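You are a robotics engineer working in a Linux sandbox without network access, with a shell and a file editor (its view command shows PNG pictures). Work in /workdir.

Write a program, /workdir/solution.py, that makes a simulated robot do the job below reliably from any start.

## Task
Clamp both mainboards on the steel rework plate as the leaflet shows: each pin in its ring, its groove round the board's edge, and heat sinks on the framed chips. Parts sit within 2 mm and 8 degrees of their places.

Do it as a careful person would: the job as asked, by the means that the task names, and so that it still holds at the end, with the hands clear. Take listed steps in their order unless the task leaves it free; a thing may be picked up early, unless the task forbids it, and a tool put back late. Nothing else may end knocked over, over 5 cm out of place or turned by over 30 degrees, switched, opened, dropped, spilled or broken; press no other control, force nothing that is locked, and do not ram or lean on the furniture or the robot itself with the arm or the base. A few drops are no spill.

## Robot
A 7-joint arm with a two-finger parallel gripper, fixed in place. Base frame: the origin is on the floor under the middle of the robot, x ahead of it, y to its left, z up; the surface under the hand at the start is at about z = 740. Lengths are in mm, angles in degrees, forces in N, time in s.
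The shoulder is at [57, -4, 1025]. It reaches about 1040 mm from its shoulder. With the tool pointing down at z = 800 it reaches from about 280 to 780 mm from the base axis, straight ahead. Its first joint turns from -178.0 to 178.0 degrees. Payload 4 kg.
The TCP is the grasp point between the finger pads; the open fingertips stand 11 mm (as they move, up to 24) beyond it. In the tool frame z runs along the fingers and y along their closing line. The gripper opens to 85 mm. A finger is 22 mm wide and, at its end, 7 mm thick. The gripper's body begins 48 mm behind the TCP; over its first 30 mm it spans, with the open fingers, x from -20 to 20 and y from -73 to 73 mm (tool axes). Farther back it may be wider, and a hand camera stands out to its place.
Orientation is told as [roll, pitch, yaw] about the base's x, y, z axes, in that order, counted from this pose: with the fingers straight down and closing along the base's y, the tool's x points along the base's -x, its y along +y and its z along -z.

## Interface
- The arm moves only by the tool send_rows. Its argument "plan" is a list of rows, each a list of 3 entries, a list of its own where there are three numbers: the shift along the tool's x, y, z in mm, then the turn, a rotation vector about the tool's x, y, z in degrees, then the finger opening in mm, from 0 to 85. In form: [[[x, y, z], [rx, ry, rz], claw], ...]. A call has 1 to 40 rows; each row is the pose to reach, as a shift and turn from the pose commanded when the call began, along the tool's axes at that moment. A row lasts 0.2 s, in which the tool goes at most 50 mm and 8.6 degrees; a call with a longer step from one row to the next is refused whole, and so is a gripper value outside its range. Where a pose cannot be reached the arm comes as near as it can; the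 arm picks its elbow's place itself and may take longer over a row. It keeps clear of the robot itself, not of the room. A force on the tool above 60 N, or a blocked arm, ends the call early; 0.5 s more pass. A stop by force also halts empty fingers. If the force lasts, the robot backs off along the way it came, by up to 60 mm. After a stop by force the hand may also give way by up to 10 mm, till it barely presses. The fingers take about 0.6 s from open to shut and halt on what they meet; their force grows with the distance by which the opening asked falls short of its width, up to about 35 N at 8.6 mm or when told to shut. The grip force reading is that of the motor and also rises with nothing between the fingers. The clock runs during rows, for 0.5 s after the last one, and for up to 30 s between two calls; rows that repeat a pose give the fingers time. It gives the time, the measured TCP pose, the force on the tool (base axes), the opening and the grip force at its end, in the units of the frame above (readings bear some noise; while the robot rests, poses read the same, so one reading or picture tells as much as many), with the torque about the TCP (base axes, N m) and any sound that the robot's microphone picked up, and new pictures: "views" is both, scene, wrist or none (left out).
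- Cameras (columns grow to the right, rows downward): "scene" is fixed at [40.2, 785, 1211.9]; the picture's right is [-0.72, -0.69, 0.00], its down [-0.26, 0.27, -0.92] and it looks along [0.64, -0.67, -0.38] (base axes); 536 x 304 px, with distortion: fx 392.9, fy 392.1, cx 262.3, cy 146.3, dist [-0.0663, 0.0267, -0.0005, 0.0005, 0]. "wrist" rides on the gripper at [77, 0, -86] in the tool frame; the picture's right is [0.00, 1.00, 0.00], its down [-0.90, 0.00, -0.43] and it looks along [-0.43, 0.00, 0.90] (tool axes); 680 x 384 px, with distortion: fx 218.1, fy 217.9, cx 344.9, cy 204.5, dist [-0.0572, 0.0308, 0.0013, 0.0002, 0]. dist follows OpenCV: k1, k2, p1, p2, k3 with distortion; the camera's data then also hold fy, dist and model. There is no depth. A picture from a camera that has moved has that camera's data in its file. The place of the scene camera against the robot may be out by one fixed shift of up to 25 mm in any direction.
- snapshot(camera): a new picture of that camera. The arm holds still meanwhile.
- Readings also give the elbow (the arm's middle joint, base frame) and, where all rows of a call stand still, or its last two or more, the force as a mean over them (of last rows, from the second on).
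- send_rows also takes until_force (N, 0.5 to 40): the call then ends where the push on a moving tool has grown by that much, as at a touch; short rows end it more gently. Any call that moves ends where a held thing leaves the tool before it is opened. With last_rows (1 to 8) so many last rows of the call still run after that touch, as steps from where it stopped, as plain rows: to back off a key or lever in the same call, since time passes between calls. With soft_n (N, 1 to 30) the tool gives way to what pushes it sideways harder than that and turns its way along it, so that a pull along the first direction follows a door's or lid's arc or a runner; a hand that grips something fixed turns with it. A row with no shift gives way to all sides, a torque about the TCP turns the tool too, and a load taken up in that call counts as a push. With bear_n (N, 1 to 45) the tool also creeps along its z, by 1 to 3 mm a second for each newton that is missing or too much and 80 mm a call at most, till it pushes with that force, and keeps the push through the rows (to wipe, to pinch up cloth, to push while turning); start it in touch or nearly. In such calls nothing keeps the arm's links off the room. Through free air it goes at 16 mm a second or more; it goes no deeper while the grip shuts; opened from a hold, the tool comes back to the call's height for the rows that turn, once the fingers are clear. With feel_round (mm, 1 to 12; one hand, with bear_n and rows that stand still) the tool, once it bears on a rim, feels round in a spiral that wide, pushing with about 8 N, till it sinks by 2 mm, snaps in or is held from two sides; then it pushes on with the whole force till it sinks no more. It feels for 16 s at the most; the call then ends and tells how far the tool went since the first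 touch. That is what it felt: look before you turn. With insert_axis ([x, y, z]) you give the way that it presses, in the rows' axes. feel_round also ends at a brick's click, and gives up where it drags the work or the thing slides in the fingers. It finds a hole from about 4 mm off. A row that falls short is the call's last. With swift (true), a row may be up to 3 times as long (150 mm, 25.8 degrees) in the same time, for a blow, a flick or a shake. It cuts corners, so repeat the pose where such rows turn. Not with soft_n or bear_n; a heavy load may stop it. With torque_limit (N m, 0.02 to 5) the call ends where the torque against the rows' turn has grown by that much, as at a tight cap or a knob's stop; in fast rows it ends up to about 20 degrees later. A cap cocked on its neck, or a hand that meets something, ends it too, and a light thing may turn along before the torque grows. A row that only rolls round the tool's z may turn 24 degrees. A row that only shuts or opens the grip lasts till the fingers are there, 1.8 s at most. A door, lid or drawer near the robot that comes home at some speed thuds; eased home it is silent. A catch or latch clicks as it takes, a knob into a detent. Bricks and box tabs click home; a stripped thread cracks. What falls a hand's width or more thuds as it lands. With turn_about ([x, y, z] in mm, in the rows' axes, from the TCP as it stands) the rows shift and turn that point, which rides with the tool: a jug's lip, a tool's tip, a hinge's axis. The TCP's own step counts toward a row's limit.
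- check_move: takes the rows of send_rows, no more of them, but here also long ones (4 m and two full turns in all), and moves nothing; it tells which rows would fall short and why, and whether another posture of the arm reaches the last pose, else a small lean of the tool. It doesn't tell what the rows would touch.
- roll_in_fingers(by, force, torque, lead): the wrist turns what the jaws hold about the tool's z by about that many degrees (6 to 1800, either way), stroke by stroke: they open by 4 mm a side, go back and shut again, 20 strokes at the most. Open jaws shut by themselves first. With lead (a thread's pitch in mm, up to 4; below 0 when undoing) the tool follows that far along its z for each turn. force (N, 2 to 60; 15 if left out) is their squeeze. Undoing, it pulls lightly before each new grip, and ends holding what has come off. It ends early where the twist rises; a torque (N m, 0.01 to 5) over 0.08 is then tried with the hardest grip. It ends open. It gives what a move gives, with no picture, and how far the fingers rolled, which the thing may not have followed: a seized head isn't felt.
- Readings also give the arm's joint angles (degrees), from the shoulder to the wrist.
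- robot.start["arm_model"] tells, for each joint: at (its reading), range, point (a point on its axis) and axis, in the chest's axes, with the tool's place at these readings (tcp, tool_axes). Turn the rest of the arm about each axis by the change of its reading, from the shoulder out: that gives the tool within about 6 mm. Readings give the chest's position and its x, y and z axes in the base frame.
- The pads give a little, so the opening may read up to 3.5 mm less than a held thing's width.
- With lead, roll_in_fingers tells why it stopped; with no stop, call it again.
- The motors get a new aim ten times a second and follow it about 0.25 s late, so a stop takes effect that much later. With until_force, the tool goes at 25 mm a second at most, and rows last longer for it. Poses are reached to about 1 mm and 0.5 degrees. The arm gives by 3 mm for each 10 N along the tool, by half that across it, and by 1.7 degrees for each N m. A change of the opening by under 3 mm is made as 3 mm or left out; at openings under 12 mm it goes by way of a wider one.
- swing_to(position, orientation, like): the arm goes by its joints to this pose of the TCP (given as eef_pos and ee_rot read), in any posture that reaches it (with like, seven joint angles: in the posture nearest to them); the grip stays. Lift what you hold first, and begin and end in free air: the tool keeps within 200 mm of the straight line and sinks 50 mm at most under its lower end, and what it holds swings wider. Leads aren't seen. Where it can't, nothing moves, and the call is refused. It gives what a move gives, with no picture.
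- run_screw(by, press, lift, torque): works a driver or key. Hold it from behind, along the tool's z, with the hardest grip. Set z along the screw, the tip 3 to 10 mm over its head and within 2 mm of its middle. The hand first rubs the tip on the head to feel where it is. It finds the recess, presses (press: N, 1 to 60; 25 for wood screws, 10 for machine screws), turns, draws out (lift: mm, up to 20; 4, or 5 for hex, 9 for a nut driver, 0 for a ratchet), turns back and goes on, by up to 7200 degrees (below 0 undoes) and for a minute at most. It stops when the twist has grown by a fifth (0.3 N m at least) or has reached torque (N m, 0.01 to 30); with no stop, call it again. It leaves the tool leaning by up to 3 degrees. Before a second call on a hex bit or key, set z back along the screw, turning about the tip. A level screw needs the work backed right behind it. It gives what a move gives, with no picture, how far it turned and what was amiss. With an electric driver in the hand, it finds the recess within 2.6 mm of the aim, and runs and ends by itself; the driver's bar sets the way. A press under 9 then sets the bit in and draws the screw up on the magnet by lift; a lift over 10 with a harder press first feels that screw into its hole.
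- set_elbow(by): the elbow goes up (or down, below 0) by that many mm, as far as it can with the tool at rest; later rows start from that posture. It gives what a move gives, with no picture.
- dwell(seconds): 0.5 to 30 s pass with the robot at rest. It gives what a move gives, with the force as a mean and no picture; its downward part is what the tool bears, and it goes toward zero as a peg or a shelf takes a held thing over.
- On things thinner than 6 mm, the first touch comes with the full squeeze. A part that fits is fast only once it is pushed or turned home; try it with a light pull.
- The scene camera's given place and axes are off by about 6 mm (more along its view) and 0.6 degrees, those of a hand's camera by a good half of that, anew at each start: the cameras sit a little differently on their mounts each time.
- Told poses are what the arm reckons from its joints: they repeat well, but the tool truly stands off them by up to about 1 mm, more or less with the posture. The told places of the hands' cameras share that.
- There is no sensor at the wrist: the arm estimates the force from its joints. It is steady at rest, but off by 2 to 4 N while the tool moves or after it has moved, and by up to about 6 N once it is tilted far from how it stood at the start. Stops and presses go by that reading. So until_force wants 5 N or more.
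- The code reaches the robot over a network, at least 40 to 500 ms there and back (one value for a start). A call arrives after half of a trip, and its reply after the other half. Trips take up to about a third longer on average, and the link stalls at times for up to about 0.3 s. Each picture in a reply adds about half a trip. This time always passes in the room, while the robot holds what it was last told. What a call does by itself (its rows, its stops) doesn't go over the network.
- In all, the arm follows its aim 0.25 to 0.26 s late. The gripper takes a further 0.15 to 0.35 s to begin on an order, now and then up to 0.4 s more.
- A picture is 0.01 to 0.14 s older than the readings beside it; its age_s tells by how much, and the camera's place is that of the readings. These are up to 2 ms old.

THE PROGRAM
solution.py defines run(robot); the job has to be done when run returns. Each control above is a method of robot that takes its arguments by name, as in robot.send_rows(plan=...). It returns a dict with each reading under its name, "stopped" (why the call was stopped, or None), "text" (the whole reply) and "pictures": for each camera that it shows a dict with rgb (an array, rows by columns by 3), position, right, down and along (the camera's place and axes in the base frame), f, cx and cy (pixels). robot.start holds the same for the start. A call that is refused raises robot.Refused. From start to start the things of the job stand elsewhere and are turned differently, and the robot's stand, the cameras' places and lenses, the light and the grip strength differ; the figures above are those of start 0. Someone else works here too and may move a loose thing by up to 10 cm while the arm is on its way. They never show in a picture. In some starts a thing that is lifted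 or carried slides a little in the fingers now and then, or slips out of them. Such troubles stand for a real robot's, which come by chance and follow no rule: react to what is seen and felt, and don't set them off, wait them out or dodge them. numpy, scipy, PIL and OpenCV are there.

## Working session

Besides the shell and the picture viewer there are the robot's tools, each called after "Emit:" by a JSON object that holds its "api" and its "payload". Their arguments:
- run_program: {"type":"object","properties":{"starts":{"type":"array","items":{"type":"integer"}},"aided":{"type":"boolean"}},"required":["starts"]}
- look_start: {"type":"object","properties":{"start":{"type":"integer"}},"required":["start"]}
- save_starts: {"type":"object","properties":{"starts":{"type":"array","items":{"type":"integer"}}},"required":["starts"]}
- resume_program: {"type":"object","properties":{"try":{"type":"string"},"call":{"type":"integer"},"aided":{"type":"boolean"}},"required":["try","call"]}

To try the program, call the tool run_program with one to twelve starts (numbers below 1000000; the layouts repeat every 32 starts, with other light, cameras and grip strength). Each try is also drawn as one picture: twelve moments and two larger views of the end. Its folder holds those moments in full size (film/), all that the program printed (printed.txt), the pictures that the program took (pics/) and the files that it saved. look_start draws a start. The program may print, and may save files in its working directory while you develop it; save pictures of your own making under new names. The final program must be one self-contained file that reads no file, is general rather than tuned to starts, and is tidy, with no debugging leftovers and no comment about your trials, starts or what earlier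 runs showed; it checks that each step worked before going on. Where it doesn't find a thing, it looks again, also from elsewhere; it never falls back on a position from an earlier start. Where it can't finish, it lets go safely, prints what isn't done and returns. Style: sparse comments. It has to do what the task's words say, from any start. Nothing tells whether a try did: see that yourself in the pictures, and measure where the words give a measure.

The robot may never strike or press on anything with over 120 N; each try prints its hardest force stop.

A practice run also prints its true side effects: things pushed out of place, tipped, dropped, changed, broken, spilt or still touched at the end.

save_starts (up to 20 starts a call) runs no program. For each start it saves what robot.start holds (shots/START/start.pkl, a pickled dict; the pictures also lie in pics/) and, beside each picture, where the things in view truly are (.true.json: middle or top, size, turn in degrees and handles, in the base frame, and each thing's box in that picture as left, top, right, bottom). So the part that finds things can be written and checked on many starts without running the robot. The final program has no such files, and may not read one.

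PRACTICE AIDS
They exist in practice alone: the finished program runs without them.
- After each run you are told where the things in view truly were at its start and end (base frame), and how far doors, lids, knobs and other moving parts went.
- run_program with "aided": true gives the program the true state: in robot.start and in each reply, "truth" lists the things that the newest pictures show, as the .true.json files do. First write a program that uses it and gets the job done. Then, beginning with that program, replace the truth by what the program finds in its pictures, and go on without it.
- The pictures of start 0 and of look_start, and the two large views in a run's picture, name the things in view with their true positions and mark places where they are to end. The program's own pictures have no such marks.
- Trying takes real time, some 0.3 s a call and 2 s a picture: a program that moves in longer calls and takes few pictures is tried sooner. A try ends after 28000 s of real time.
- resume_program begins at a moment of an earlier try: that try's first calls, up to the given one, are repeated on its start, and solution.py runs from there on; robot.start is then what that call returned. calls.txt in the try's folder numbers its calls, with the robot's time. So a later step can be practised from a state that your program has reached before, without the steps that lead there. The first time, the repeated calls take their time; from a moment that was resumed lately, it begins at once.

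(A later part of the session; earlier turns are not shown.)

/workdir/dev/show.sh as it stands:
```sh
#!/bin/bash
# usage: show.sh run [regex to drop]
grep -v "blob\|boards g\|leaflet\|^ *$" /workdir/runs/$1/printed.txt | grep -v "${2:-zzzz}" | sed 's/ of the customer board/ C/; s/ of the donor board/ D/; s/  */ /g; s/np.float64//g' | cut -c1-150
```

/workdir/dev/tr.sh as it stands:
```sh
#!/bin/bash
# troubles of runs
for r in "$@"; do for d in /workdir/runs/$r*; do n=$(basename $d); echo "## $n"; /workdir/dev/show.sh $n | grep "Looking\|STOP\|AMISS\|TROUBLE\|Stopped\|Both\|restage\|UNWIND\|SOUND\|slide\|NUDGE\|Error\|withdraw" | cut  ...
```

Emit:
{"api": "run_program", "payload": {"starts": [109,110,111,112,113,114,115,116,117,118,119,128]}}

```text
start 109: the program ran to its end; ended at 724 s after 363 calls; force stops 0; side effects: none; picture: runs/052_start109/film.png
truly, at the start (base frame, mm): customer mainboard middle [715.0, 185.0, 756.0], turned -90.0 degrees; donor mainboard middle [715.0, 280.0, 756.0], turned -90.0 degrees; steel rework plate middle [625.0, 15.0, 753.0], turned -90.0 degrees; red clamp pin middle [755.0, 107.0, 754.0], turned -110.0 degrees; red clamp pin middle [746.0, -101.0, 754.0], turned -169.0 degrees; blue clamp pin middle [588.0, -298.0, 754.0], turned 118.0 degrees; blue clamp pin middle [643.0, -340.0, 748.0], turned -74.0 degrees; yellow clamp pin middle [737.0, -219.0, 754.0], turned 57.0 degrees; red clamp pin middle [431.0, -126.0, 748.0], turned -63.0 degrees; red clamp pin middle [680.0, -170.0, 754.0], turned -72.0 degrees; blue clamp pin middle [787.0, -129.0, 754.0], turned -114.0 degrees; blue clamp pin middle [518.0, -280.0, 754.0], turned 17.0 degrees; large heat sink middle [763.0, -18.0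, 751.0], turned -115.0 degrees; small heat sink middle [442.0, 19.0, 745.0], turned 56.0 degrees; large heat sink middle [610.0, 250.0, 751.0], turned -90.0 degrees; small heat sink middle [523.0, 289.0, 751.0], turned 65.0 degrees
truly, at the end (base frame, mm): customer mainboard middle [623.0, 76.0, 758.0], turned -91.0 degrees; donor mainboard middle [620.0, -35.0, 758.0], turned -91.0 degrees; steel rework plate middle [621.0, 20.0, 753.0], turned -91.0 degrees; red clamp pin middle [663.0, 80.0, 760.0], turned -112.0 degrees; red clamp pin middle [583.0, 73.0, 760.0], turned -126.0 degrees; blue clamp pin middle [626.0, -63.0, 760.0], turned -94.0 degrees; blue clamp pin middle [621.0, -8.0, 760.0], turned 15.0 degrees; yellow clamp pin middle [638.0, 48.0, 760.0], turned 71.0 degrees; red clamp pin middle [581.0, -29.0, 760.0], turned -48.0 degrees; red clamp pin middle [659.0, -43.0, 760.0], turned -60.0 degrees; blue clamp pin middle [606.0, 48.0, 760.0], turned -160.0 degrees; blue clamp pin middle [626.0, 103.0, 760.0], turned 30.0 degrees; large heat sink middle [638.0, 82.0, 763.0], turned 89.0 degrees; small heat sink middle [603.0, 69.0, 763.0], turned -91.0 degrees; large heat sink middle [604.0, -39.0, 763.0], turned -91.0 degrees; small heat sink middle [640.0, -44.0, 763.0], turned 89.0 degrees

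start 110: the program ran to its end; ended at 686 s after 301 calls; force stops 0; side effects: none; picture: runs/052_start110/film.png
truly, at the start (base frame, mm): customer mainboard middle [715.0, 185.0, 756.0], turned -90.0 degrees; donor mainboard middle [715.0, 280.0, 756.0], turned -90.0 degrees; steel rework plate middle [656.0, 3.0, 753.0], turned -177.0 degrees; red clamp pin middle [607.0, 141.0, 754.0], turned 54.0 degrees; red clamp pin middle [606.0, 107.0, 754.0], turned 126.0 degrees; blue clamp pin middle [451.0, 20.0, 748.0], turned -176.0 degrees; blue clamp pin middle [602.0, -289.0, 754.0], turned -163.0 degrees; yellow clamp pin middle [642.0, -285.0, 754.0], turned -169.0 degrees; red clamp pin middle [545.0, -137.0, 754.0], turned 65.0 degrees; red clamp pin middle [752.0, -126.0, 754.0], turned 137.0 degrees; blue clamp pin middle [726.0, 112.0, 754.0], turned -76.0 degrees; blue clamp pin middle [477.0, -197.0, 748.0], turned 136.0 degrees; large heat sink middle [698.0, 234.0, 751.0], turned -117.0 degrees; small heat sink middle [509.0, -8.0, 751.0], turned -76.0 degrees; large heat sink middle [677.0, 336.0, 751.0], turned 121.0 degrees; small heat sink middle [494.0, 320.0, 751.0], turned 0.0 degrees
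truly, at the end (base frame, mm): customer mainboard middle [711.0, 6.0, 758.0], turned -178.0 degrees; donor mainboard middle [600.0, 3.0, 758.0], turned -178.0 degrees; steel rework plate middle [655.0, 4.0, 753.0], turned -178.0 degrees; red clamp pin middle [603.0, 42.0, 760.0], turned 55.0 degrees; red clamp pin middle [705.0, 46.0, 760.0], turned 129.0 degrees; blue clamp pin middle [739.0, 6.0, 760.0], turned -174.0 degrees; blue clamp pin middle [628.0, 2.0, 760.0], turned -57.0 degrees; yellow clamp pin middle [684.0, -10.0, 760.0], turned -63.0 degrees; red clamp pin middle [595.0, -37.0, 760.0], turned 81.0 degrees; red clamp pin middle [719.0, -33.0, 760.0], turned -76.0 degrees; blue clamp pin middle [682.0, 21.0, 760.0], turned -44.0 degrees; blue clamp pin middle [572.0, -5.0, 760.0], turned -117.0 degrees; large heat sink middle [717.0, -8.0, 763.0], turned -178.0 degrees; small heat sink middle [702.0, 26.0, 763.0], turned 2.0 degrees; large heat sink middle [595.0, 18.0, 763.0], turned -178.0 degrees; small heat sink middle [593.0, -19.0, 763.0], turned 3.0 degrees

start 111: the program ran to its end; ended at 852 s after 399 calls; force stops 0; side effects: none; picture: runs/052_start111/film.png
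truly, at the start (base frame, mm): customer mainboard middle [715.0, 235.0, 756.0], turned -90.0 degrees; donor mainboard middle [715.0, 330.0, 756.0], turned -90.0 degrees; steel rework plate middle [656.0, 48.0, 753.0], turned 134.0 degrees; red clamp pin middle [738.0, -135.0, 754.0], turned -129.0 degrees; red clamp pin middle [804.0, -158.0, 747.0], turned 88.0 degrees; blue clamp pin middle [539.0, -241.0, 754.0], turned 126.0 degrees; blue clamp pin middle [714.0, -248.0, 754.0], turned 13.0 degrees; yellow clamp pin middle [728.0, -205.0, 754.0], turned -62.0 degrees; red clamp pin middle [387.0, 40.0, 748.0], turned -40.0 degrees; red clamp pin middle [644.0, -137.0, 754.0], turned -26.0 degrees; blue clamp pin middle [700.0, -116.0, 754.0], turned -113.0 degrees; blue clamp pin middle [571.0, -142.0, 754.0], turned -50.0 degrees; large heat sink middle [637.0, 212.0, 751.0], turned 2.0 degrees; small heat sink middle [520.0, 283.0, 751.0], turned -58.0 degrees; large heat sink middle [602.0, 387.0, 751.0], turned 10.0 degrees; small heat sink middle [558.0, 214.0, 751.0], turned 66.0 degrees
truly, at the end (base frame, mm): customer mainboard middle [688.0, 9.0, 758.0], turned 134.0 degrees; donor mainboard middle [611.0, 90.0, 758.0], turned 134.0 degrees; steel rework plate middle [650.0, 50.0, 753.0], turned 134.0 degrees; red clamp pin middle [714.0, 39.0, 760.0], turned -100.0 degrees; red clamp pin middle [644.0, 113.0, 760.0], turned 139.0 degrees; blue clamp pin middle [587.0, 106.0, 760.0], turned 155.0 degrees; blue clamp pin middle [630.0, 70.0, 760.0], turned -33.0 degrees; yellow clamp pin middle [658.0, 19.0, 760.0], turned 26.0 degrees; red clamp pin middle [578.0, 67.0, 760.0], turned -11.0 degrees; red clamp pin middle [664.0, -22.0, 760.0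], turned 2.0 degrees; blue clamp pin middle [680.0, 41.0, 760.0], turned 5.0 degrees; blue clamp pin middle [706.0, -12.0, 760.0], turned 68.0 degrees; large heat sink middle [620.0, 104.0, 763.0], turned -46.0 degrees; small heat sink middle [590.0, 81.0, 763.0], turned -46.0 degrees; large heat sink middle [682.0, -6.0, 763.0], turned 133.0 degrees; small heat sink middle [697.0, 29.0, 763.0], turned 134.0 degrees

start 112: the program ran to its end; ended at 1036 s after 472 calls; force stops 0; side effects: none; picture: runs/052_start112/film.png
truly, at the start (base frame, mm): customer mainboard middle [665.0, 235.0, 756.0], turned -90.0 degrees; donor mainboard middle [665.0, 330.0, 756.0], turned -90.0 degrees; steel rework plate middle [575.0, 65.0, 753.0], turned -90.0 degrees; red clamp pin middle [675.0, -37.0, 754.0], turned -17.0 degrees; red clamp pin middle [673.0, -82.0, 754.0], turned 108.0 degrees; blue clamp pin middle [471.0, 168.0, 754.0], turned -102.0 degrees; blue clamp pin middle [673.0, -259.0, 754.0], turned 50.0 degrees; yellow clamp pin middle [638.0, -164.0, 754.0], turned 29.0 degrees; red clamp pin middle [516.0, -252.0, 754.0], turned 113.0 degrees; red clamp pin middle [709.0, -14.0, 754.0], turned 14.0 degrees; blue clamp pin middle [739.0, 35.0, 754.0], turned 60.0 degrees; blue clamp pin middle [429.0, -195.0, 748.0], turned 171.0 degrees; large heat sink middle [560.0, 267.0, 751.0], turned 68.0 degrees; small heat sink middle [457.0, 372.0, 751.0], turned -42.0 degrees; large heat sink middle [545.0, 324.0, 751.0], turned 4.0 degrees; small heat sink middle [350.0, 131.0, 745.0], turned -168.0 degrees
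truly, at the end (base frame, mm): customer mainboard middle [570.0, 127.0, 758.0], turned -90.0 degrees; donor mainboard middle [569.0, 15.0, 758.0], turned -90.0 degrees; steel rework plate middle [570.0, 71.0, 753.0], turned -90.0 degrees; red clamp pin middle [530.0, 123.0, 760.0], turned 26.0 degrees; red clamp pin middle [609.0, 9.0, 760.0], turned -150.0 degrees; blue clamp pin middle [554.0, 99.0, 760.0], turned -117.0 degrees; blue clamp pin middle [570.0, 43.0, 760.0], turned 139.0 degrees; yellow clamp pin middle [586.0, 99.0, 760.0], turned 44.0 degrees; red clamp pin middle [530.0, 21.0, 760.0], turned 180.0 degrees; red clamp pin middle [609.0, 132.0, 760.0], turned 17.0 degrees; blue clamp pin middle [572.0, 155.0, 760.0], turned 61.0 degrees; blue clamp pin middle [576.0, -13.0, 760.0], turned -40.0 degrees; large heat sink middle [585.0, 133.0, 763.0], turned -90.0 degrees; small heat sink middle [590.0, 7.0, 763.0], turned -90.0 degrees; large heat sink middle [554.0, 11.0, 763.0], turned 90.0 degrees; small heat sink middle [550.0, 119.0, 763.0], turned 90.0 degrees

start 113: the program ran to its end; ended at 624 s after 293 calls; force stops 0; side effects: none; picture: runs/052_start113/film.png
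truly, at the start (base frame, mm): customer mainboard middle [715.0, 235.0, 756.0], turned -90.0 degrees; donor mainboard middle [715.0, 330.0, 756.0], turned -90.0 degrees; steel rework plate middle [625.0, 65.0, 753.0], turned -90.0 degrees; red clamp pin middle [731.0, 146.0, 754.0], turned 98.0 degrees; red clamp pin middle [770.0, -13.0, 754.0], turned 53.0 degrees; blue clamp pin middle [428.0, 40.0, 748.0], turned -26.0 degrees; blue clamp pin middle [725.0, -233.0, 754.0], turned 170.0 degrees; yellow clamp pin middle [756.0, -257.0, 754.0], turned -137.0 degrees; red clamp pin middle [517.0, -291.0, 747.0], turned 178.0 degrees; red clamp pin middle [651.0, -114.0, 754.0], turned 100.0 degrees; blue clamp pin middle [787.0, -119.0, 754.0], turned -125.0 degrees; blue clamp pin middle [533.0, -73.0, 754.0], turned 144.0 degrees; large heat sink middle [719.0, 3.0, 751.0], turned 76.0 degrees; small heat sink middle [520.0, -6.0, 751.0], turned -147.0 degrees; large heat sink middle [597.0, 396.0, 751.0], turned 89.0 degrees; small heat sink middle [494.0, 245.0, 751.0], turned 141.0 degrees
truly, at the end (base frame, mm): customer mainboard middle [625.0, 122.0, 758.0], turned -90.0 degrees; donor mainboard middle [625.0, 10.0, 758.0], turned -90.0 degrees; steel rework plate middle [625.0, 65.0, 753.0], turned -90.0 degrees; red clamp pin middle [665.0, 127.0, 760.0], turned 97.0 degrees; red clamp pin middle [586.0, 117.0, 760.0], turned 86.0 degrees; blue clamp pin middle [627.0, 149.0, 760.0], turned -26.0 degrees; blue clamp pin middle [626.0, 38.0, 760.0], turned -100.0 degrees; yellow clamp pin middle [640.0, 93.0, 760.0], turned 179.0 degrees; red clamp pin middle [586.0, 15.0, 760.0], turned -85.0 degrees; red clamp pin middle [665.0, 4.0, 760.0],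 turned 144.0 degrees; blue clamp pin middle [631.0, -18.0, 760.0], turned 10.0 degrees; blue clamp pin middle [609.0, 93.0, 760.0], turned 158.0 degrees; large heat sink middle [640.0, 128.0, 763.0], turned 88.0 degrees; small heat sink middle [606.0, 114.0, 763.0], turned 90.0 degrees; large heat sink middle [609.0, 6.0, 763.0], turned 90.0 degrees; small heat sink middle [646.0, 2.0, 763.0], turned 90.0 degrees

start 114: the program ran to its end; ended at 1414 s after 549 calls; force stops 0; side effects: none; picture: runs/052_start114/film.png
truly, at the start (base frame, mm): customer mainboard middle [665.0, 185.0, 756.0], turned -90.0 degrees; donor mainboard middle [665.0, 280.0, 756.0], turned -90.0 degrees; steel rework plate middle [575.0, 15.0, 753.0], turned -90.0 degrees; red clamp pin middle [709.0, -27.0, 754.0], turned -41.0 degrees; red clamp pin middle [694.0, 45.0, 754.0], turned 49.0 degrees; blue clamp pin middle [323.0, -100.0, 748.0], turned -151.0 degrees; blue clamp pin middle [693.0, -295.0, 754.0], turned 120.0 degrees; yellow clamp pin middle [585.0, -263.0, 754.0], turned 47.0 degrees; red clamp pin middle [450.0, -281.0, 754.0], turned 109.0 degrees; red clamp pin middle [739.0, -160.0, 754.0], turned 80.0 degrees; blue clamp pin middle [701.0, -182.0, 754.0], turned 46.0 degrees; blue clamp pin middle [502.0, -192.0, 754.0], turned -4.0 degrees; large heat sink middle [666.0, 86.0, 751.0], turned -7.0 degrees; small heat sink middle [529.0, -119.0, 751.0], turned 58.0 degrees; large heat sink middle [579.0, 277.0, 751.0], turned -17.0 degrees; small heat sink middle [447.0, 327.0, 751.0], turned 167.0 degrees
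truly, at the end (base frame, mm): customer mainboard middle [564.0, 81.0, 757.0], turned -92.0 degrees; donor mainboard middle [562.0, -31.0, 758.0], turned -92.0 degrees; steel rework plate middle [564.0, 25.0, 753.0], turned -92.0 degrees; red clamp pin middle [476.0, 193.0, 754.0], turned -16.0 degrees; red clamp pin middle [582.0, -227.0, 754.0], turned 5.0 degrees; blue clamp pin middle [563.0, -3.0, 760.0], turned -122.0 degrees; blue clamp pin middle [568.0, -58.0, 760.0], turned -92.0 degrees; yellow clamp pin middle [596.0, -153.0, 754.0], turned 38.0 degrees; red clamp pin middle [523.0, -24.0, 760.0], turned 137.0 degrees; red clamp pin middle [601.0, -38.0, 760.0], turned 123.0 degrees; blue clamp pin middle [501.0, 273.0, 754.0], turned 64.0 degrees; blue clamp pin middle [551.0, 213.0, 754.0], turned 21.0 degrees; large heat sink middle [521.0, -152.0, 751.0], turned -110.0 degrees; small heat sink middle [477.0, -213.0, 751.0], turned 60.0 degrees; large heat sink middle [579.0, 277.0, 751.0], turned -17.0 degrees; small heat sink middle [447.0, 327.0, 751.0], turned 167.0 degrees

start 115: the program ran to its end; ended at 868 s after 328 calls; force stops 0; side effects: none; picture: runs/052_start115/film.png
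truly, at the start (base frame, mm): customer mainboard middle [665.0, -15.0, 756.0], turned -90.0 degrees; donor mainboard middle [665.0, 80.0, 756.0], turned -90.0 degrees; steel rework plate middle [593.0, -169.0, 753.0], turned 8.0 degrees; red clamp pin middle [679.0, -343.0, 754.0], turned 161.0 degrees; red clamp pin middle [625.0, -284.0, 754.0], turned -175.0 degrees; blue clamp pin middle [405.0, -223.0, 748.0], turned 63.0 degrees; blue clamp pin middle [558.0, -539.0, 748.0], turned -119.0 degrees; yellow clamp pin middle [650.0, -521.0, 754.0], turned 19.0 degrees; red clamp pin middle [462.0, -411.0, 754.0], turned -67.0 degrees; red clamp pin middle [677.0, -287.0, 754.0], turned 180.0 degrees; blue clamp pin middle [754.0, -409.0, 747.0], turned -90.0 degrees; blue clamp pin middle [380.0, -306.0, 748.0], turned 143.0 degrees; large heat sink middle [733.0, 24.0, 751.0], turned 133.0 degrees; small heat sink middle [540.0, 130.0, 751.0], turned -103.0 degrees; large heat sink middle [588.0, 151.0, 751.0], turned -145.0 degrees; small heat sink middle [509.0, 118.0, 751.0], turned 124.0 degrees
truly, at the end (base frame, mm): customer mainboard middle [538.0, -174.0, 758.0], turned 6.0 degrees; donor mainboard middle [649.0, -161.0, 758.0], turned 7.0 degrees; steel rework plate middle [593.0, -167.0, 753.0], turned 7.0 degrees; red clamp pin middle [651.0, -121.0, 760.0], turned 167.0 degrees; red clamp pin middle [528.0, -135.0, 760.0], turned -169.0 degrees; blue clamp pin middle [568.0, -185.0, 760.0], turned 175.0 degrees; blue clamp pin middle [621.0, -164.0, 760.0], turned -53.0 degrees; yellow clamp pin middle [564.0, -155.0, 760.0], turned 85.0 degrees; red clamp pin middle [648.0, -201.0, 760.0], turned 119.0 degrees; red clamp pin middle [547.0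, -212.0, 760.0], turned 169.0 degrees; blue clamp pin middle [675.0, -151.0, 760.0], turned -28.0 degrees; blue clamp pin middle [510.0, -174.0, 760.0], turned -89.0 degrees; large heat sink middle [530.0, -159.0, 763.0], turned 6.0 degrees; small heat sink middle [654.0, -140.0, 763.0], turned -173.0 degrees; large heat sink middle [655.0, -176.0, 763.0], turned -173.0 degrees; small heat sink middle [548.0, -193.0, 763.0], turned 5.0 degrees

start 116: the program ran to its end; ended at 1278 s after 643 calls; force stops 0; side effects: none; picture: runs/052_start116/film.png
truly, at the start (base frame, mm): customer mainboard middle [665.0, 235.0, 756.0], turned -90.0 degrees; donor mainboard middle [665.0, 330.0, 756.0], turned -90.0 degrees; steel rework plate middle [575.0, 65.0, 753.0], turned -90.0 degrees; red clamp pin middle [670.0, -9.0, 754.0], turned 179.0 degrees; red clamp pin middle [732.0, 39.0, 754.0], turned -57.0 degrees; blue clamp pin middle [463.0, 105.0, 754.0], turned -82.0 degrees; blue clamp pin middle [578.0, -287.0, 748.0], turned -163.0 degrees; yellow clamp pin middle [620.0, -179.0, 754.0], turned -156.0 degrees; red clamp pin middle [388.0, 92.0, 748.0], turned -164.0 degrees; red clamp pin middle [726.0, -74.0, 754.0], turned 143.0 degrees; blue clamp pin middle [754.0, -16.0, 747.0], turned -10.0 degrees; blue clamp pin middle [461.0, -212.0, 754.0], turned -107.0 degrees; large heat sink middle [726.0, 263.0, 751.0], turned -107.0 degrees; small heat sink middle [534.0, 417.0, 745.0], turned 122.0 degrees; large heat sink middle [730.0, 303.0, 751.0], turned -129.0 degrees; small heat sink middle [484.0, -5.0, 751.0], turned 56.0 degrees
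truly, at the end (base frame, mm): customer mainboard middle [580.0, 117.0, 758.0], turned -93.0 degrees; donor mainboard middle [573.0, 6.0, 758.0], turned -93.0 degrees; steel rework plate middle [576.0, 61.0, 753.0], turned -93.0 degrees; red clamp pin middle [620.0, 120.0, 760.0], turned -139.0 degrees; red clamp pin middle [613.0, -3.0, 760.0], turned -2.0 degrees; blue clamp pin middle [562.0, 90.0, 760.0], turned -98.0 degrees; blue clamp pin middle [576.0, 33.0, 760.0], turned -74.0 degrees; yellow clamp pin middle [594.0, 88.0, 760.0], turned -144.0 degrees; red clamp pin middle [540.0, 115.0, 760.0], turned 178.0 degrees; red clamp pin middle [534.0, 13.0, 760.0], turned -155.0 degrees; blue clamp pin middle [583.0, 145.0, 760.0], turned -91.0 degrees; blue clamp pin middle [577.0, -23.0, 760.0], turned 40.0 degrees; large heat sink middle [595.0, 122.0, 763.0], turned -93.0 degrees; small heat sink middle [594.0, -3.0, 763.0], turned 87.0 degrees; large heat sink middle [557.0, 3.0, 763.0], turned 87.0 degrees; small heat sink middle [559.0, 110.0, 763.0], turned -96.0 degrees

start 117: the program ran to its end; ended at 777 s after 324 calls; force stops 0; side effects: none; picture: runs/052_start117/film.png
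truly, at the start (base frame, mm): customer mainboard middle [665.0, 185.0, 756.0], turned -90.0 degrees; donor mainboard middle [665.0, 280.0, 756.0], turned -90.0 degrees; steel rework plate middle [575.0, 15.0, 753.0], turned -90.0 degrees; red clamp pin middle [666.0, -198.0, 754.0], turned 139.0 degrees; red clamp pin middle [596.0, -194.0, 754.0], turned 24.0 degrees; blue clamp pin middle [475.0, -227.0, 754.0], turned 72.0 degrees; blue clamp pin middle [570.0, -298.0, 754.0], turned -94.0 degrees; yellow clamp pin middle [696.0, -252.0, 754.0], turned 135.0 degrees; red clamp pin middle [362.0, 6.0, 748.0], turned -40.0 degrees; red clamp pin middle [716.0, -66.0, 754.0], turned 100.0 degrees; blue clamp pin middle [669.0, -33.0, 754.0], turned 60.0 degrees; blue clamp pin middle [466.0, -315.0, 754.0], turned -145.0 degrees; large heat sink middle [724.0, 32.0, 751.0], turned -5.0 degrees; small heat sink middle [463.0, -50.0, 751.0], turned -144.0 degrees; large heat sink middle [736.0, 281.0, 751.0], turned -74.0 degrees; small heat sink middle [524.0, 160.0, 751.0], turned -64.0 degrees
truly, at the end (base frame, mm): customer mainboard middle [575.0, 76.0, 758.0], turned -90.0 degrees; donor mainboard middle [574.0, -36.0, 758.0], turned -90.0 degrees; steel rework plate middle [575.0, 20.0, 753.0], turned -90.0 degrees; red clamp pin middle [535.0, -31.0, 760.0], turned 155.0 degrees; red clamp pin middle [614.0, -41.0, 760.0], turned 41.0 degrees; blue clamp pin middle [577.0, 103.0, 760.0], turned 102.0 degrees; blue clamp pin middle [581.0, -63.0, 760.0], turned 146.0 degrees; yellow clamp pin middle [591.0, 48.0, 760.0], turned 150.0 degrees; red clamp pin middle [535.0, 71.0, 760.0], turned -41.0 degrees; red clamp pin middle [615.0, 82.0, 760.0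], turned 144.0 degrees; blue clamp pin middle [558.0, 48.0, 760.0], turned 60.0 degrees; blue clamp pin middle [574.0, -8.0, 760.0], turned -55.0 degrees; large heat sink middle [590.0, 82.0, 763.0], turned 90.0 degrees; small heat sink middle [595.0, -44.0, 763.0], turned -89.0 degrees; large heat sink middle [558.0, -39.0, 763.0], turned -90.0 degrees; small heat sink middle [554.0, 68.0, 763.0], turned -90.0 degrees

start 118: the program ran to its end; ended at 626 s after 310 calls; force stops 0; side effects: none; picture: runs/052_start118/film.png
truly, at the start (base frame, mm): customer mainboard middle [665.0, 285.0, 756.0], turned -90.0 degrees; donor mainboard middle [665.0, 380.0, 756.0], turned -90.0 degrees; steel rework plate middle [575.0, 115.0, 753.0], turned -90.0 degrees; red clamp pin middle [559.0, -92.0, 754.0], turned -160.0 degrees; red clamp pin middle [666.0, 97.0, 754.0], turned -37.0 degrees; blue clamp pin middle [393.0, 4.0, 748.0], turned 163.0 degrees; blue clamp pin middle [585.0, -201.0, 754.0], turned 12.0 degrees; yellow clamp pin middle [650.0, -127.0, 754.0], turned 46.0 degrees; red clamp pin middle [441.0, -106.0, 754.0], turned 57.0 degrees; red clamp pin middle [735.0, 98.0, 754.0], turned 134.0 degrees; blue clamp pin middle [738.0, -36.0, 754.0], turned -166.0 degrees; blue clamp pin middle [458.0, -203.0, 754.0], turned -93.0 degrees; large heat sink middle [719.0, 154.0, 751.0], turned 116.0 degrees; small heat sink middle [427.0, 353.0, 745.0], turned -38.0 degrees; large heat sink middle [662.0, 447.0, 751.0], turned -13.0 degrees; small heat sink middle [453.0, 206.0, 751.0], turned 64.0 degrees
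truly, at the end (base frame, mm): customer mainboard middle [575.0, 171.0, 758.0], turned -90.0 degrees; donor mainboard middle [575.0, 59.0, 758.0], turned -90.0 degrees; steel rework plate middle [575.0, 115.0, 753.0], turned -90.0 degrees; red clamp pin middle [615.0, 54.0, 760.0], turned -113.0 degrees; red clamp pin middle [614.0, 177.0, 760.0], turned -6.0 degrees; blue clamp pin middle [559.0, 143.0, 760.0], turned -173.0 degrees; blue clamp pin middle [582.0, 32.0, 760.0], turned 162.0 degrees; yellow clamp pin middle [591.0, 142.0, 760.0], turned 62.0 degrees; red clamp pin middle [536.0, 64.0, 760.0], turned 103.0 degrees; red clamp pin middle [535.0, 166.0, 760.0], turned 180.0 degrees; blue clamp pin middle [577.0, 198.0, 760.0], turned -151.0 degrees; blue clamp pin middle [575.0, 88.0, 760.0], turned -3.0 degrees; large heat sink middle [589.0, 177.0, 763.0], turned 90.0 degrees; small heat sink middle [596.0, 51.0, 763.0], turned -89.0 degrees; large heat sink middle [560.0, 55.0, 763.0], turned 90.0 degrees; small heat sink middle [555.0, 163.0, 763.0], turned 88.0 degrees

start 119: the program ran to its end; ended at 1064 s after 456 calls; force stops 0; side effects: none; picture: runs/052_start119/film.png
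truly, at the start (base frame, mm): customer mainboard middle [665.0, 235.0, 756.0], turned -90.0 degrees; donor mainboard middle [665.0, 330.0, 756.0], turned -90.0 degrees; steel rework plate middle [570.0, 81.0, 753.0], turned -171.0 degrees; red clamp pin middle [685.0, -133.0, 754.0], turned -88.0 degrees; red clamp pin middle [613.0, -45.0, 754.0], turned 73.0 degrees; blue clamp pin middle [381.0, -55.0, 748.0], turned -113.0 degrees; blue clamp pin middle [558.0, -289.0, 748.0], turned 160.0 degrees; yellow clamp pin middle [725.0, -251.0, 754.0], turned -83.0 degrees; red clamp pin middle [459.0, -179.0, 754.0], turned -13.0 degrees; red clamp pin middle [548.0, -105.0, 754.0], turned -1.0 degrees; blue clamp pin middle [731.0, -15.0, 754.0], turned 0.0 degrees; blue clamp pin middle [406.0, -226.0, 748.0], turned 152.0 degrees; large heat sink middle [605.0, 194.0, 751.0], turned 154.0 degrees; small heat sink middle [483.0, 295.0, 751.0], turned -35.0 degrees; large heat sink middle [609.0, 404.0, 751.0], turned -21.0 degrees; small heat sink middle [429.0, 285.0, 745.0], turned 109.0 degrees
truly, at the end (base frame, mm): customer mainboard middle [631.0, 88.0, 758.0], turned -172.0 degrees; donor mainboard middle [521.0, 71.0, 758.0], turned -172.0 degrees; steel rework plate middle [576.0, 79.0, 753.0], turned -172.0 degrees; red clamp pin middle [521.0, 111.0, 760.0], turned -65.0 degrees; red clamp pin middle [644.0, 49.0, 760.0], turned 78.0 degrees; blue clamp pin middle [658.0, 90.0, 760.0], turned 1.0 degrees; blue clamp pin middle [548.0, 75.0, 760.0], turned 169.0 degrees; yellow clamp pin middle [606.0, 67.0, 760.0], turned -33.0 degrees; red clamp pin middle [521.0, 31.0, 760.0], turned 26.0 degrees; red clamp pin middle [621.0, 126.0, 760.0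], turned 31.0 degrees; blue clamp pin middle [602.0, 99.0, 760.0], turned 69.0 degrees; blue clamp pin middle [495.0, 61.0, 760.0], turned -171.0 degrees; large heat sink middle [639.0, 74.0, 763.0], turned -172.0 degrees; small heat sink middle [621.0, 106.0, 763.0], turned -172.0 degrees; large heat sink middle [515.0, 86.0, 763.0], turned 8.0 degrees; small heat sink middle [517.0, 49.0, 763.0], turned 9.0 degrees

start 128: the program ran to its end; ended at 730 s after 340 calls; force stops 0; side effects: none; picture: runs/052_start128/film.png
truly, at the start (base frame, mm): customer mainboard middle [665.0, 385.0, 756.0], turned -90.0 degrees; donor mainboard middle [665.0, 480.0, 756.0], turned -90.0 degrees; steel rework plate middle [589.0, 157.0, 753.0], turned -2.0 degrees; red clamp pin middle [608.0, 14.0, 754.0], turned 77.0 degrees; red clamp pin middle [714.0, 284.0, 754.0], turned -162.0 degrees; blue clamp pin middle [388.0, 111.0, 748.0], turned 80.0 degrees; blue clamp pin middle [550.0, -100.0, 754.0], turned 57.0 degrees; yellow clamp pin middle [669.0, -106.0, 754.0], turned 39.0 degrees; red clamp pin middle [448.0, 216.0, 754.0], turned 66.0 degrees; red clamp pin middle [739.0, 186.0, 754.0], turned -166.0 degrees; blue clamp pin middle [687.0, 26.0, 754.0], turned -12.0 degrees; blue clamp pin middle [449.0, -46.0, 754.0], turned 128.0 degrees; large heat sink middle [574.0, 348.0, 751.0], turned 165.0 degrees; small heat sink middle [385.0, 252.0, 745.0], turned 176.0 degrees; large heat sink middle [672.0, 536.0, 751.0], turned 78.0 degrees; small heat sink middle [460.0, 288.0, 751.0], turned 142.0 degrees
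truly, at the end (base frame, mm): customer mainboard middle [534.0, 160.0, 758.0], turned -2.0 degrees; donor mainboard middle [646.0, 155.0, 758.0], turned -2.0 degrees; steel rework plate middle [591.0, 157.0, 753.0], turned -2.0 degrees; red clamp pin middle [538.0, 120.0, 760.0], turned 89.0 degrees; red clamp pin middle [640.0, 116.0, 760.0], turned -135.0 degrees; blue clamp pin middle [507.0, 163.0, 760.0], turned 86.0 degrees; blue clamp pin middle [674.0, 159.0, 760.0], turned 55.0 degrees; yellow clamp pin middle [564.0, 174.0, 760.0], turned 64.0 degrees; red clamp pin middle [530.0, 199.0, 760.0], turned 48.0 degrees; red clamp pin middle [654.0, 194.0, 760.0], turned -168.0 degrees; blue clamp pin middle [562.0, 143.0, 760.0], turned -15.0 degrees; blue clamp pin middle [618.0, 156.0, 760.0], turned 140.0 degrees; large heat sink middle [529.0, 175.0, 763.0], turned 178.0 degrees; small heat sink middle [655.0, 176.0, 763.0], turned 177.0 degrees; large heat sink middle [649.0, 139.0, 763.0], turned 176.0 degrees; small heat sink middle [541.0, 140.0, 763.0], turned -3.0 degrees
```

```bash
cd /workdir && N=40 W=100 dev/tr.sh 052
```

```text
## 052_start109
[69 181] AMISS yellow pin C
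[72 188] NUDGE [ 2.05 -0.33 0.06]
[245 511] AMISS red pin C
[248 518] NUDGE [1.64 0.38 0.05]
[259 534] AMISS red pin C
[262 539] NUDGE [ 3.13 1.81 -0.02]
[290 592] AMISS blue pin C
[327 661] AMISS red pin D
[330 666] NUDGE [3.51 0.21 0.16]
Both boards are clamped and all heat sinks are in place.
## 052_start110
[264 613] AMISS red pin D
[267 619] NUDGE [2.91 0.83 0.03]
Both boards are clamped and all heat sinks are in place.
## 052_start111
[40 141] STOP stopped in row 14: the held thing left the tool; the commanded pose is now the measure
Looking again: a part slipped out of the fingers.
[202 479] restage [19.65 0. -5.27] slants 15 15 end tilt 90 [ 617.5 -118. 753.49]
[215 505] restage [18.92 0. 10.92] slants 30 45 end tilt 15 [ 617.5 -118. 755.65]
[266 612] AMISS red pin C
[269 617] NUDGE [ 2.38 0.05 -0.02]
[286 642] AMISS red pin C
[289 647] NUDGE [ 3.25 0.54 -0.14]
[352 774] AMISS red pin D
[355 779] NUDGE [ 2.04 -0.94 0.05]
[370 802] AMISS red pin D
[373 808] NUDGE [ 2.13 0.05 -0. ]
[383 823] AMISS red pin D
[386 829] NUDGE [ 2.79 -0.01 0.05]
Both boards are clamped and all heat sinks are in place.
## 052_start112
Looking again: no red pin is where one was seen.
[244 564] AMISS red pin C
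[247 570] NUDGE [3.5 0.31 0.06]
[292 669] AMISS red pin D
[295 676] NUDGE [ 2.9 -0.39 0.02]
[310 704] AMISS red pin D
[313 710] NUDGE [ 2.39 0.3 -0.02]
[326 730] AMISS red pin D
Looking again: no red pin is where one was seen.
[374 836] AMISS red pin D
[377 842] NUDGE [1.61 0.36 0. ]
[387 858] AMISS red pin D
[390 864] NUDGE [ 3.6 -1.5 0.05]
[401 882] AMISS red pin D
[404 888] NUDGE [1.61 0.77 0. ]
[414 904] AMISS red pin D
[414 904] AMISS small heat sink D
[419 914] restage [11.16 0. 23.93] slants 25 25 end tilt 0 [ 581.5 -103. 751.28]
Both boards are clamped and all heat sinks are in place.
## 052_start113
[189 414] restage [17.88 0. 15.01] slants 40 45 end tilt 5 [ 527.5 -239.5 754.3]
Both boards are clamped and all heat sinks are in place.
## 052_start114
[243 590] AMISS small heat sink C
[243 590] restage [14.43 0. 22.91] slants 45 45 end tilt 0 [551.5 192.5 751.19]
[276 679] AMISS blue pin C
[276 679] AMISS red pin C
[296 722] NUDGE [ 1.75 0.71 -0. ]
[306 738] AMISS red pin C
[306 738] AMISS red pin C
[309 745] NUDGE [ 2.15 0.14 -0.09]
[319 762] AMISS yellow pin C
[319 762] AMISS blue pin C
[319 762] AMISS blue pin C
[322 771] NUDGE [3.33 0.14 0.1 ]
[335 798] AMISS customer board
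[335 798] AMISS yellow pin C
[335 798] AMISS red pin C
[335 798] AMISS large heat sink C
[335 798] AMISS small heat sink C
[340 808] restage [ 0. 6. 20.35] slants 0 0 end tilt 0 [476.5 192.5 753.69]
[354 842] restage [-0. 0. 20.35] slants 0 0 end tilt 0 [551.5 207.5 753.69]
[357 850] restage [-0. -6. 20.35] slants 0 0 end tilt 0 [551.5 207.5 753.69]
[370 881] restage [-0. -0. 26.35] slants 0 0 end tilt 0 [506.5 267.5 753.69]
[381 905] restage [ 6. -0. 20.35] slants 0 0 end tilt 0 [ 596.5 -152.5 753.69]
[393 934] restage [ 2.17 -0. 24.75] slants 5 5 end tilt 0 [ 521.5 -152.5 753.69]
[398 946] STOP stopped in row 2: the held thing left the tool; the commanded pose is now the measure
Looking again: a part slipped out of the fingers.
[411 991] restage [ 6.04 -0. 22.55] slants 15 15 end tilt 0 [ 521.5 -152.5 753.69]
[416 1002] STOP stopped in row 1: the held thing left the tool; the commanded pose is now the measur
Looking again: a part slipped out of the fingers.
[432 1054] restage [-0. -0. 24.82] slants 0 0 end tilt 0 [ 521.5 -152.5 751.19]
[443 1078] restage [ 4.31 -0. 24.47] slants 10 10 end tilt 0 [ 581.5 -227.5 753.69]
[448 1090] STOP stopped in row 4: the held thing left the tool; the commanded pose is now the measur
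Looking again: a part slipped out of the fingers.
[457 1122] restage [ 6.04 -0. 22.55] slants 15 15 end tilt 0 [ 581.5 -227.5 753.69]
[475 1166] restage [-0. 0. 21.9] slants 0 0 end tilt 0 [ 476.5 -212.5 751.19]
Looking again: the arm has no clear way.
[497 1239] STOP stopped in row 4: the held thing left the tool; the commanded pose is now the measur
Looking again: a part slipped out of the fingers.
[509 1280] STOP stopped in row 4: the held thing left the tool; the commanded pose is now the measur
Looking again: a part slipped out of the fingers.
[521 1320] STOP stopped in row 5: the held thing left the tool; the commanded pose is now the measur
## 052_start115
[140 394] restage [20.53 0. -7.47] slants 20 20 end tilt 90 [ 536.5 -308.5 753.26]
[153 424] restage [17.88 -0. 15.01] slants 40 45 end tilt 5 [ 506.5 -353.5 754.39]
[257 687] AMISS red pin C
[260 694] NUDGE [3.89 0.25 0.07]
Both boards are clamped and all heat sinks are in place.
## 052_start116
[22 87] STOP stopped in row 4: the held thing left the tool; the commanded pose is now the measured 
Looking again: a part slipped out of the fingers.
[51 153] STOP stopped in row 9: the held thing left the tool; the commanded pose is now the measured
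Looking again: a part slipped out of the fingers.
[112 272] AMISS blue pin C
[115 279] NUDGE [5.27 1. 0.1 ]
[126 296] restage [21.1 0. -5.65] slants 15 15 end tilt 90 [ 611.5 -118. 752.87]
[139 322] restage [17.88 -0. 15.01] slants 40 45 end tilt 5 [ 596.5 -193. 753.99]
[318 664] AMISS blue pin C
[337 700] restage [ 1.9 0. 21.74] slants 5 5 end tilt 0 [566.5 257. 750.87]
[342 713] STOP stopped in row 5: the held thing left the tool; the commanded pose is now the measure
Looking again: a part slipped out of the fingers.
[349 730] restage [ 0. 21.92 7.98] slants 20 45 end tilt 25 [551.5 287. 753.73]
Looking again: no part is in sight for the small heat sink D.
[387 814] restage [20.22 0. 16.97] slants 40 40 end tilt 10 [491.5 362. 751.74]
[418 875] AMISS red pin D
[421 881] NUDGE [ 1.65 -0.13 0.07]
[434 903] AMISS red pin D
[434 903] AMISS large heat sink D
[434 903] AMISS small heat sink D
Looking again: no copper sink is where one was seen.
[447 934] NUDGE [ 3.37 -0.93 0. ]
[459 950] AMISS red pin D
[464 961] restage [-0. -0. 21.9] slants 0 0 end tilt 0 [ 566.5 -118. 750.87]
[498 1027] restage [-19.1 0. 13.38] slants 35 35 end tilt 20 [536.5 302. 753.27]
[543 1122] AMISS red pin D
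[546 1128] NUDGE [ 3.89 -0.29 -0.04]
[559 1146] AMISS red pin D
[559 1146] AMISS small heat sink D
[562 1151] NUDGE [ 3.33 -0.5 0. ]
[575 1168] AMISS red pin D
[578 1174] NUDGE [ 3.91 -0.9 0.02]
[588 1188] AMISS red pin D
[591 1193] NUDGE [ 2.92 -0.72 -0.01]
[621 1236] AMISS small heat sink C
Both boards are clamped and all heat sinks are in place.
## 052_start117
[242 593] restage [ 0. 1.9 21.74] slants 5 5 end tilt 0 [583. 222.5 750.78]
[272 662] AMISS blue pin D
[272 662] AMISS red pin D
[294 711] NUDGE [ 3.68 -0.47 0. ]
Both boards are clamped and all heat sinks are in place.
## 052_start118
[193 402] AMISS red pin D
[196 408] NUDGE [ 2.67 0.59 -0.07]
[259 523] restage [-0. -3.79 21.49] slants 10 10 end tilt 0 [506.5 353. 751.17]
Both boards are clamped and all heat sinks are in place.
## 052_start119
Looking again: the donor board doesn't go onto its pegs.
[81 232] STOP stopped in row 5: the held thing left the tool; the commanded pose is now the measured
Looking again: a part slipped out of the fingers.
[192 477] AMISS red pin C
[195 483] NUDGE [3.42 0.89 0.11]
[211 512] AMISS blue pin C
[211 512] AMISS red pin C
[214 520] NUDGE [ 3.23 0.5 -0.01]
[228 552] AMISS blue pin C
[228 552] AMISS red pin C
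[250 607] NUDGE [ 2.38 -0.78 0.19]
[264 632] NUDGE [ 2.74 -0.07 0. ]
[366 850] STOP stopped in row 10: the held thing left the tool; the commanded pose is now the measur
Looking again: a part slipped out of the fingers.
[408 948] restage [ 0. 20.4 6. ] slants 0 0 end tilt 90 [478. 287. 751.87]
[422 980] restage [ 0. 20.22 16.97] slants 40 40 end tilt 10 [478. 287. 752.75]
Both boards are clamped and all heat sinks are in place.
## 052_start128
[249 544] restage [10.49 0. 22.5 ] slants 25 25 end tilt 0 [491.5 362. 751.48]
[268 581] STOP stopped in row 7: the held thing left the tool; the commanded pose is now the measure
Looking again: a part slipped out of the fingers.
[280 610] STOP stopped in row 6: the held thing left the tool; the commanded pose is now the measure
Looking again: a part slipped out of the fingers.
[304 664] AMISS red pin D
[307 669] NUDGE [ 3.88 0.27 -0.15]
Both boards are clamped and all heat sinks are in place.
```

```bash
cd /workdir && for r in 036 037 039 041 052; do echo -n "$r: "; for d in runs/${r}_*; do echo -n "$(grep -c AMISS $d/printed.txt) "; done; echo; done; cat dev/hist.py; diff /tmp/src_039/e_job.py src/e_job.py | grep -v "^---" | cut -c1-170 | head -120
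```

```text
036: 0 1 10 1 2 0 2 0 1 0 2 0 
037: 0 2 2 1 0 7 0 0 1 0 2 0 
039: 0 1 0 0 3 0 5 60 1 2 2 0 
041: 0 0 1 2 0 0 0 0 4 0 3 3 
052: 5 1 5 9 0 13 1 13 2 1 5 1 
import re,sys,glob
# per run: change of each pin's audited offset by what was placed
for d in sorted(glob.glob('/workdir/runs/%s*'%sys.argv[1])):
    last={}; cur=None; out=[]; seen={}
    for l in open(d+'/printed.txt'):
        m=re.match(r'\[(\d+) \d+\] == (.*?) (red|blue|yellow|copper|grey|green) ',l)
        if m: cur=m.group(2)
        m=re.match(r'\[(\d+) \d+\]\s+audit (.*?) \[(.*?)\]',l)
        if m:
            c=int(m.group(1)); n=m.group(2); k=seen[(c,n)]=seen.get((c,n),0)+1
            v=[float(x) for x in m.group(3).split()]
            key=(n,k)
            sh=lambda s:s.replace(' of the customer board',' C').replace(' of the donor board',' D').replace(' heat sink','')
            if key in last and cur!=n and ((v[0]-last[key][0])**2+(v[1]-last[key][1])**2)**.5>0.6:
                out.append("%d %s#%d (%.1f %.1f)>(%.1f %.1f) by %s"%(c,sh(n),k,*last[key][:2],*v[:2],sh(cur)))
            last[key]=v
    print(d.split('/')[-1],'; '.join(out[:int(sys.argv[2]) if len(sys.argv)>2 else 5]))
110,117c110,116
<     def push(self, board, cage, path):
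<         """Rests the fingertips on both sides of a board and leads it along the path."""
<         first, *hands = (pose @ cage.tool for pose in path)
<         self.go([self.planner.hover(first, hand_points(cage.width))], cage.width)
<         self.straight(first.shifted(7 * UP), step=4, until_force=7)
<         self.feel(first)
<         level = self.arm.pose.p[2] - 0.6
<         done = self.move([hand.at_height(level) for hand in hands], until_force=12)
>     def push(self, board, pusher, path):
>         """Bears down behind a board, so that the fingertips can't ride over its edge, and pushes it with their narrow sides."""
>         hands = [pose @ pusher.tool for pose in path]
>         self.go([self.planner.hover(hands[0], hand_points(pusher.width))], pusher.width)
>         self.straight(hands[0].shifted(7 * UP), step=4, until_force=7)
>         self.feel(hands[0])
>         done = self.move([hand.at_height(self.arm.pose.p[2] - 1.3) for hand in hands], until_force=16)
267,268c266,267
<         for board in self.site.placed.keys() & BOARDS:
<             pose = self.site.plate @ self.site.placed[board]
>         for board in (x for x in self.site.things() if x.sure and x.kind.family == "board"):
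>             pose = board.pose.levelled()
299c298
<         hand = self.hand
>         hand, allowance = self.hand, np.zeros(3)
304c303
<             hand.feel(self.holding_at(target))
>             hand.feel(self.holding_at(target.shifted(allowance)))
307a307
>             allowance -= target.R @ (np.clip(error.p, -0.8, 0.8) * [0.5, 0.5, 0])
326,327c326,331
<             stops = [self.holding_at(target.shifted(out * target.R[:, 0])).at_height(level) for out in (np.clip(before, 1.6, 4.5), 0.5)]
<             hand.move(arm.line(arm.aim, stops[0], step=1.5) + arm.line(*stops, step=1) + stops[1:], until_force=7, look=True)
>             for out, step in ((np.clip(before, 1.6, 4.8), 1.5), (0.5, 1)):
>                 riding = max(arm.pose.p[2] - level - 0.1, 0)
>                 start = arm.aim.at_height(np.clip(arm.aim.p[2] - riding, level - 0.9, level))
>                 goal = self.holding_at(target.shifted(out * target.R[:, 0])).at_height(start.p[2])
>                 hand.move([start] + arm.line(start, goal, step=step) + [goal], until_force=20, look=out < 1)
>                 note("   slid %.1f: riding %.2f aim %.2f -> %.2f" % (out, riding, start.p[2] - level, arm.pose.p[2] - level))  # dev
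329c333
<             if abs(error.p[1]) < 0.7 and (error.p[0] < 1 or before - 0.3 < error.p[0] < 1.6):  # there, or stopped by the board
>             if abs(error.p[1]) < 0.7 and not 1 < error.p[0] < before - 0.3:  # there, or stopped by the board
361c365
<         """After two tries for the best fit, less will do: still well within the leaflet's 2 mm and 8 degrees."""
>         """A small part gets two tries for the best fit. Then less will do, still within the 2 mm and 8 degrees asked for."""
365c369
<         shift, height, turn = (1.45, 0.6, 3.5) if self.placings[place] < 3 else (1.7, 1.1, 6.5)
>         shift, height, turn = (1.6, 0.7, 3.5) if place.board and self.placings[place] < 3 else (1.75, 1.1, 6.5)
380c384
<         """Checks a board and all that is on it; what is amiss in two pairs of views counts as loose again."""
>         """Checks a board and all that is on it. What is amiss in two pairs of views counts as loose again, and with the board all does."""
388c392
<             poses = {place: pose and pose.shifted(-np.median(heights + [0]) * UP) for place, pose in poses.items()}
>             poses = {place: pose and pose.shifted(-np.median(heights + [0, 0]) * UP) for place, pose in poses.items()}
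395,400c399
<         if doubtful == [board] and not self.open_places():  # a pin has to push it back
<             note("AMISS alone", board.name)  # dev
<             self.placings[board] += 1
<             off = (poses[board] or board.pose).p - board.pose.p
<             doubtful = [max((x for x in group if x.kind.round), key=lambda x: off @ x.pose.R[:, 0])]
<         for place in doubtful:
>         for place in group if board in doubtful else doubtful:
402,404c401,402
<             if place is not board or len(group) == 1:
<                 last = site.placed.pop(place)
<                 site.loose.append(Thing(place.kind, site.plate @ (poses[place] or last), poses[place] is not None))
>             last = site.placed.pop(place)
>             site.loose.append(Thing(place.kind, site.plate @ (poses[place] or last), poses[place] is not None))
415c413
<         strays = [x for x in site.loose if x is not thing and x.kind.family != "board" and not site.nearly_placed(x)]
>         strays = [x for x in site.loose if x is not thing and x.kind.family != "board" and not (place.board and site.nearly_placed(x))]
```

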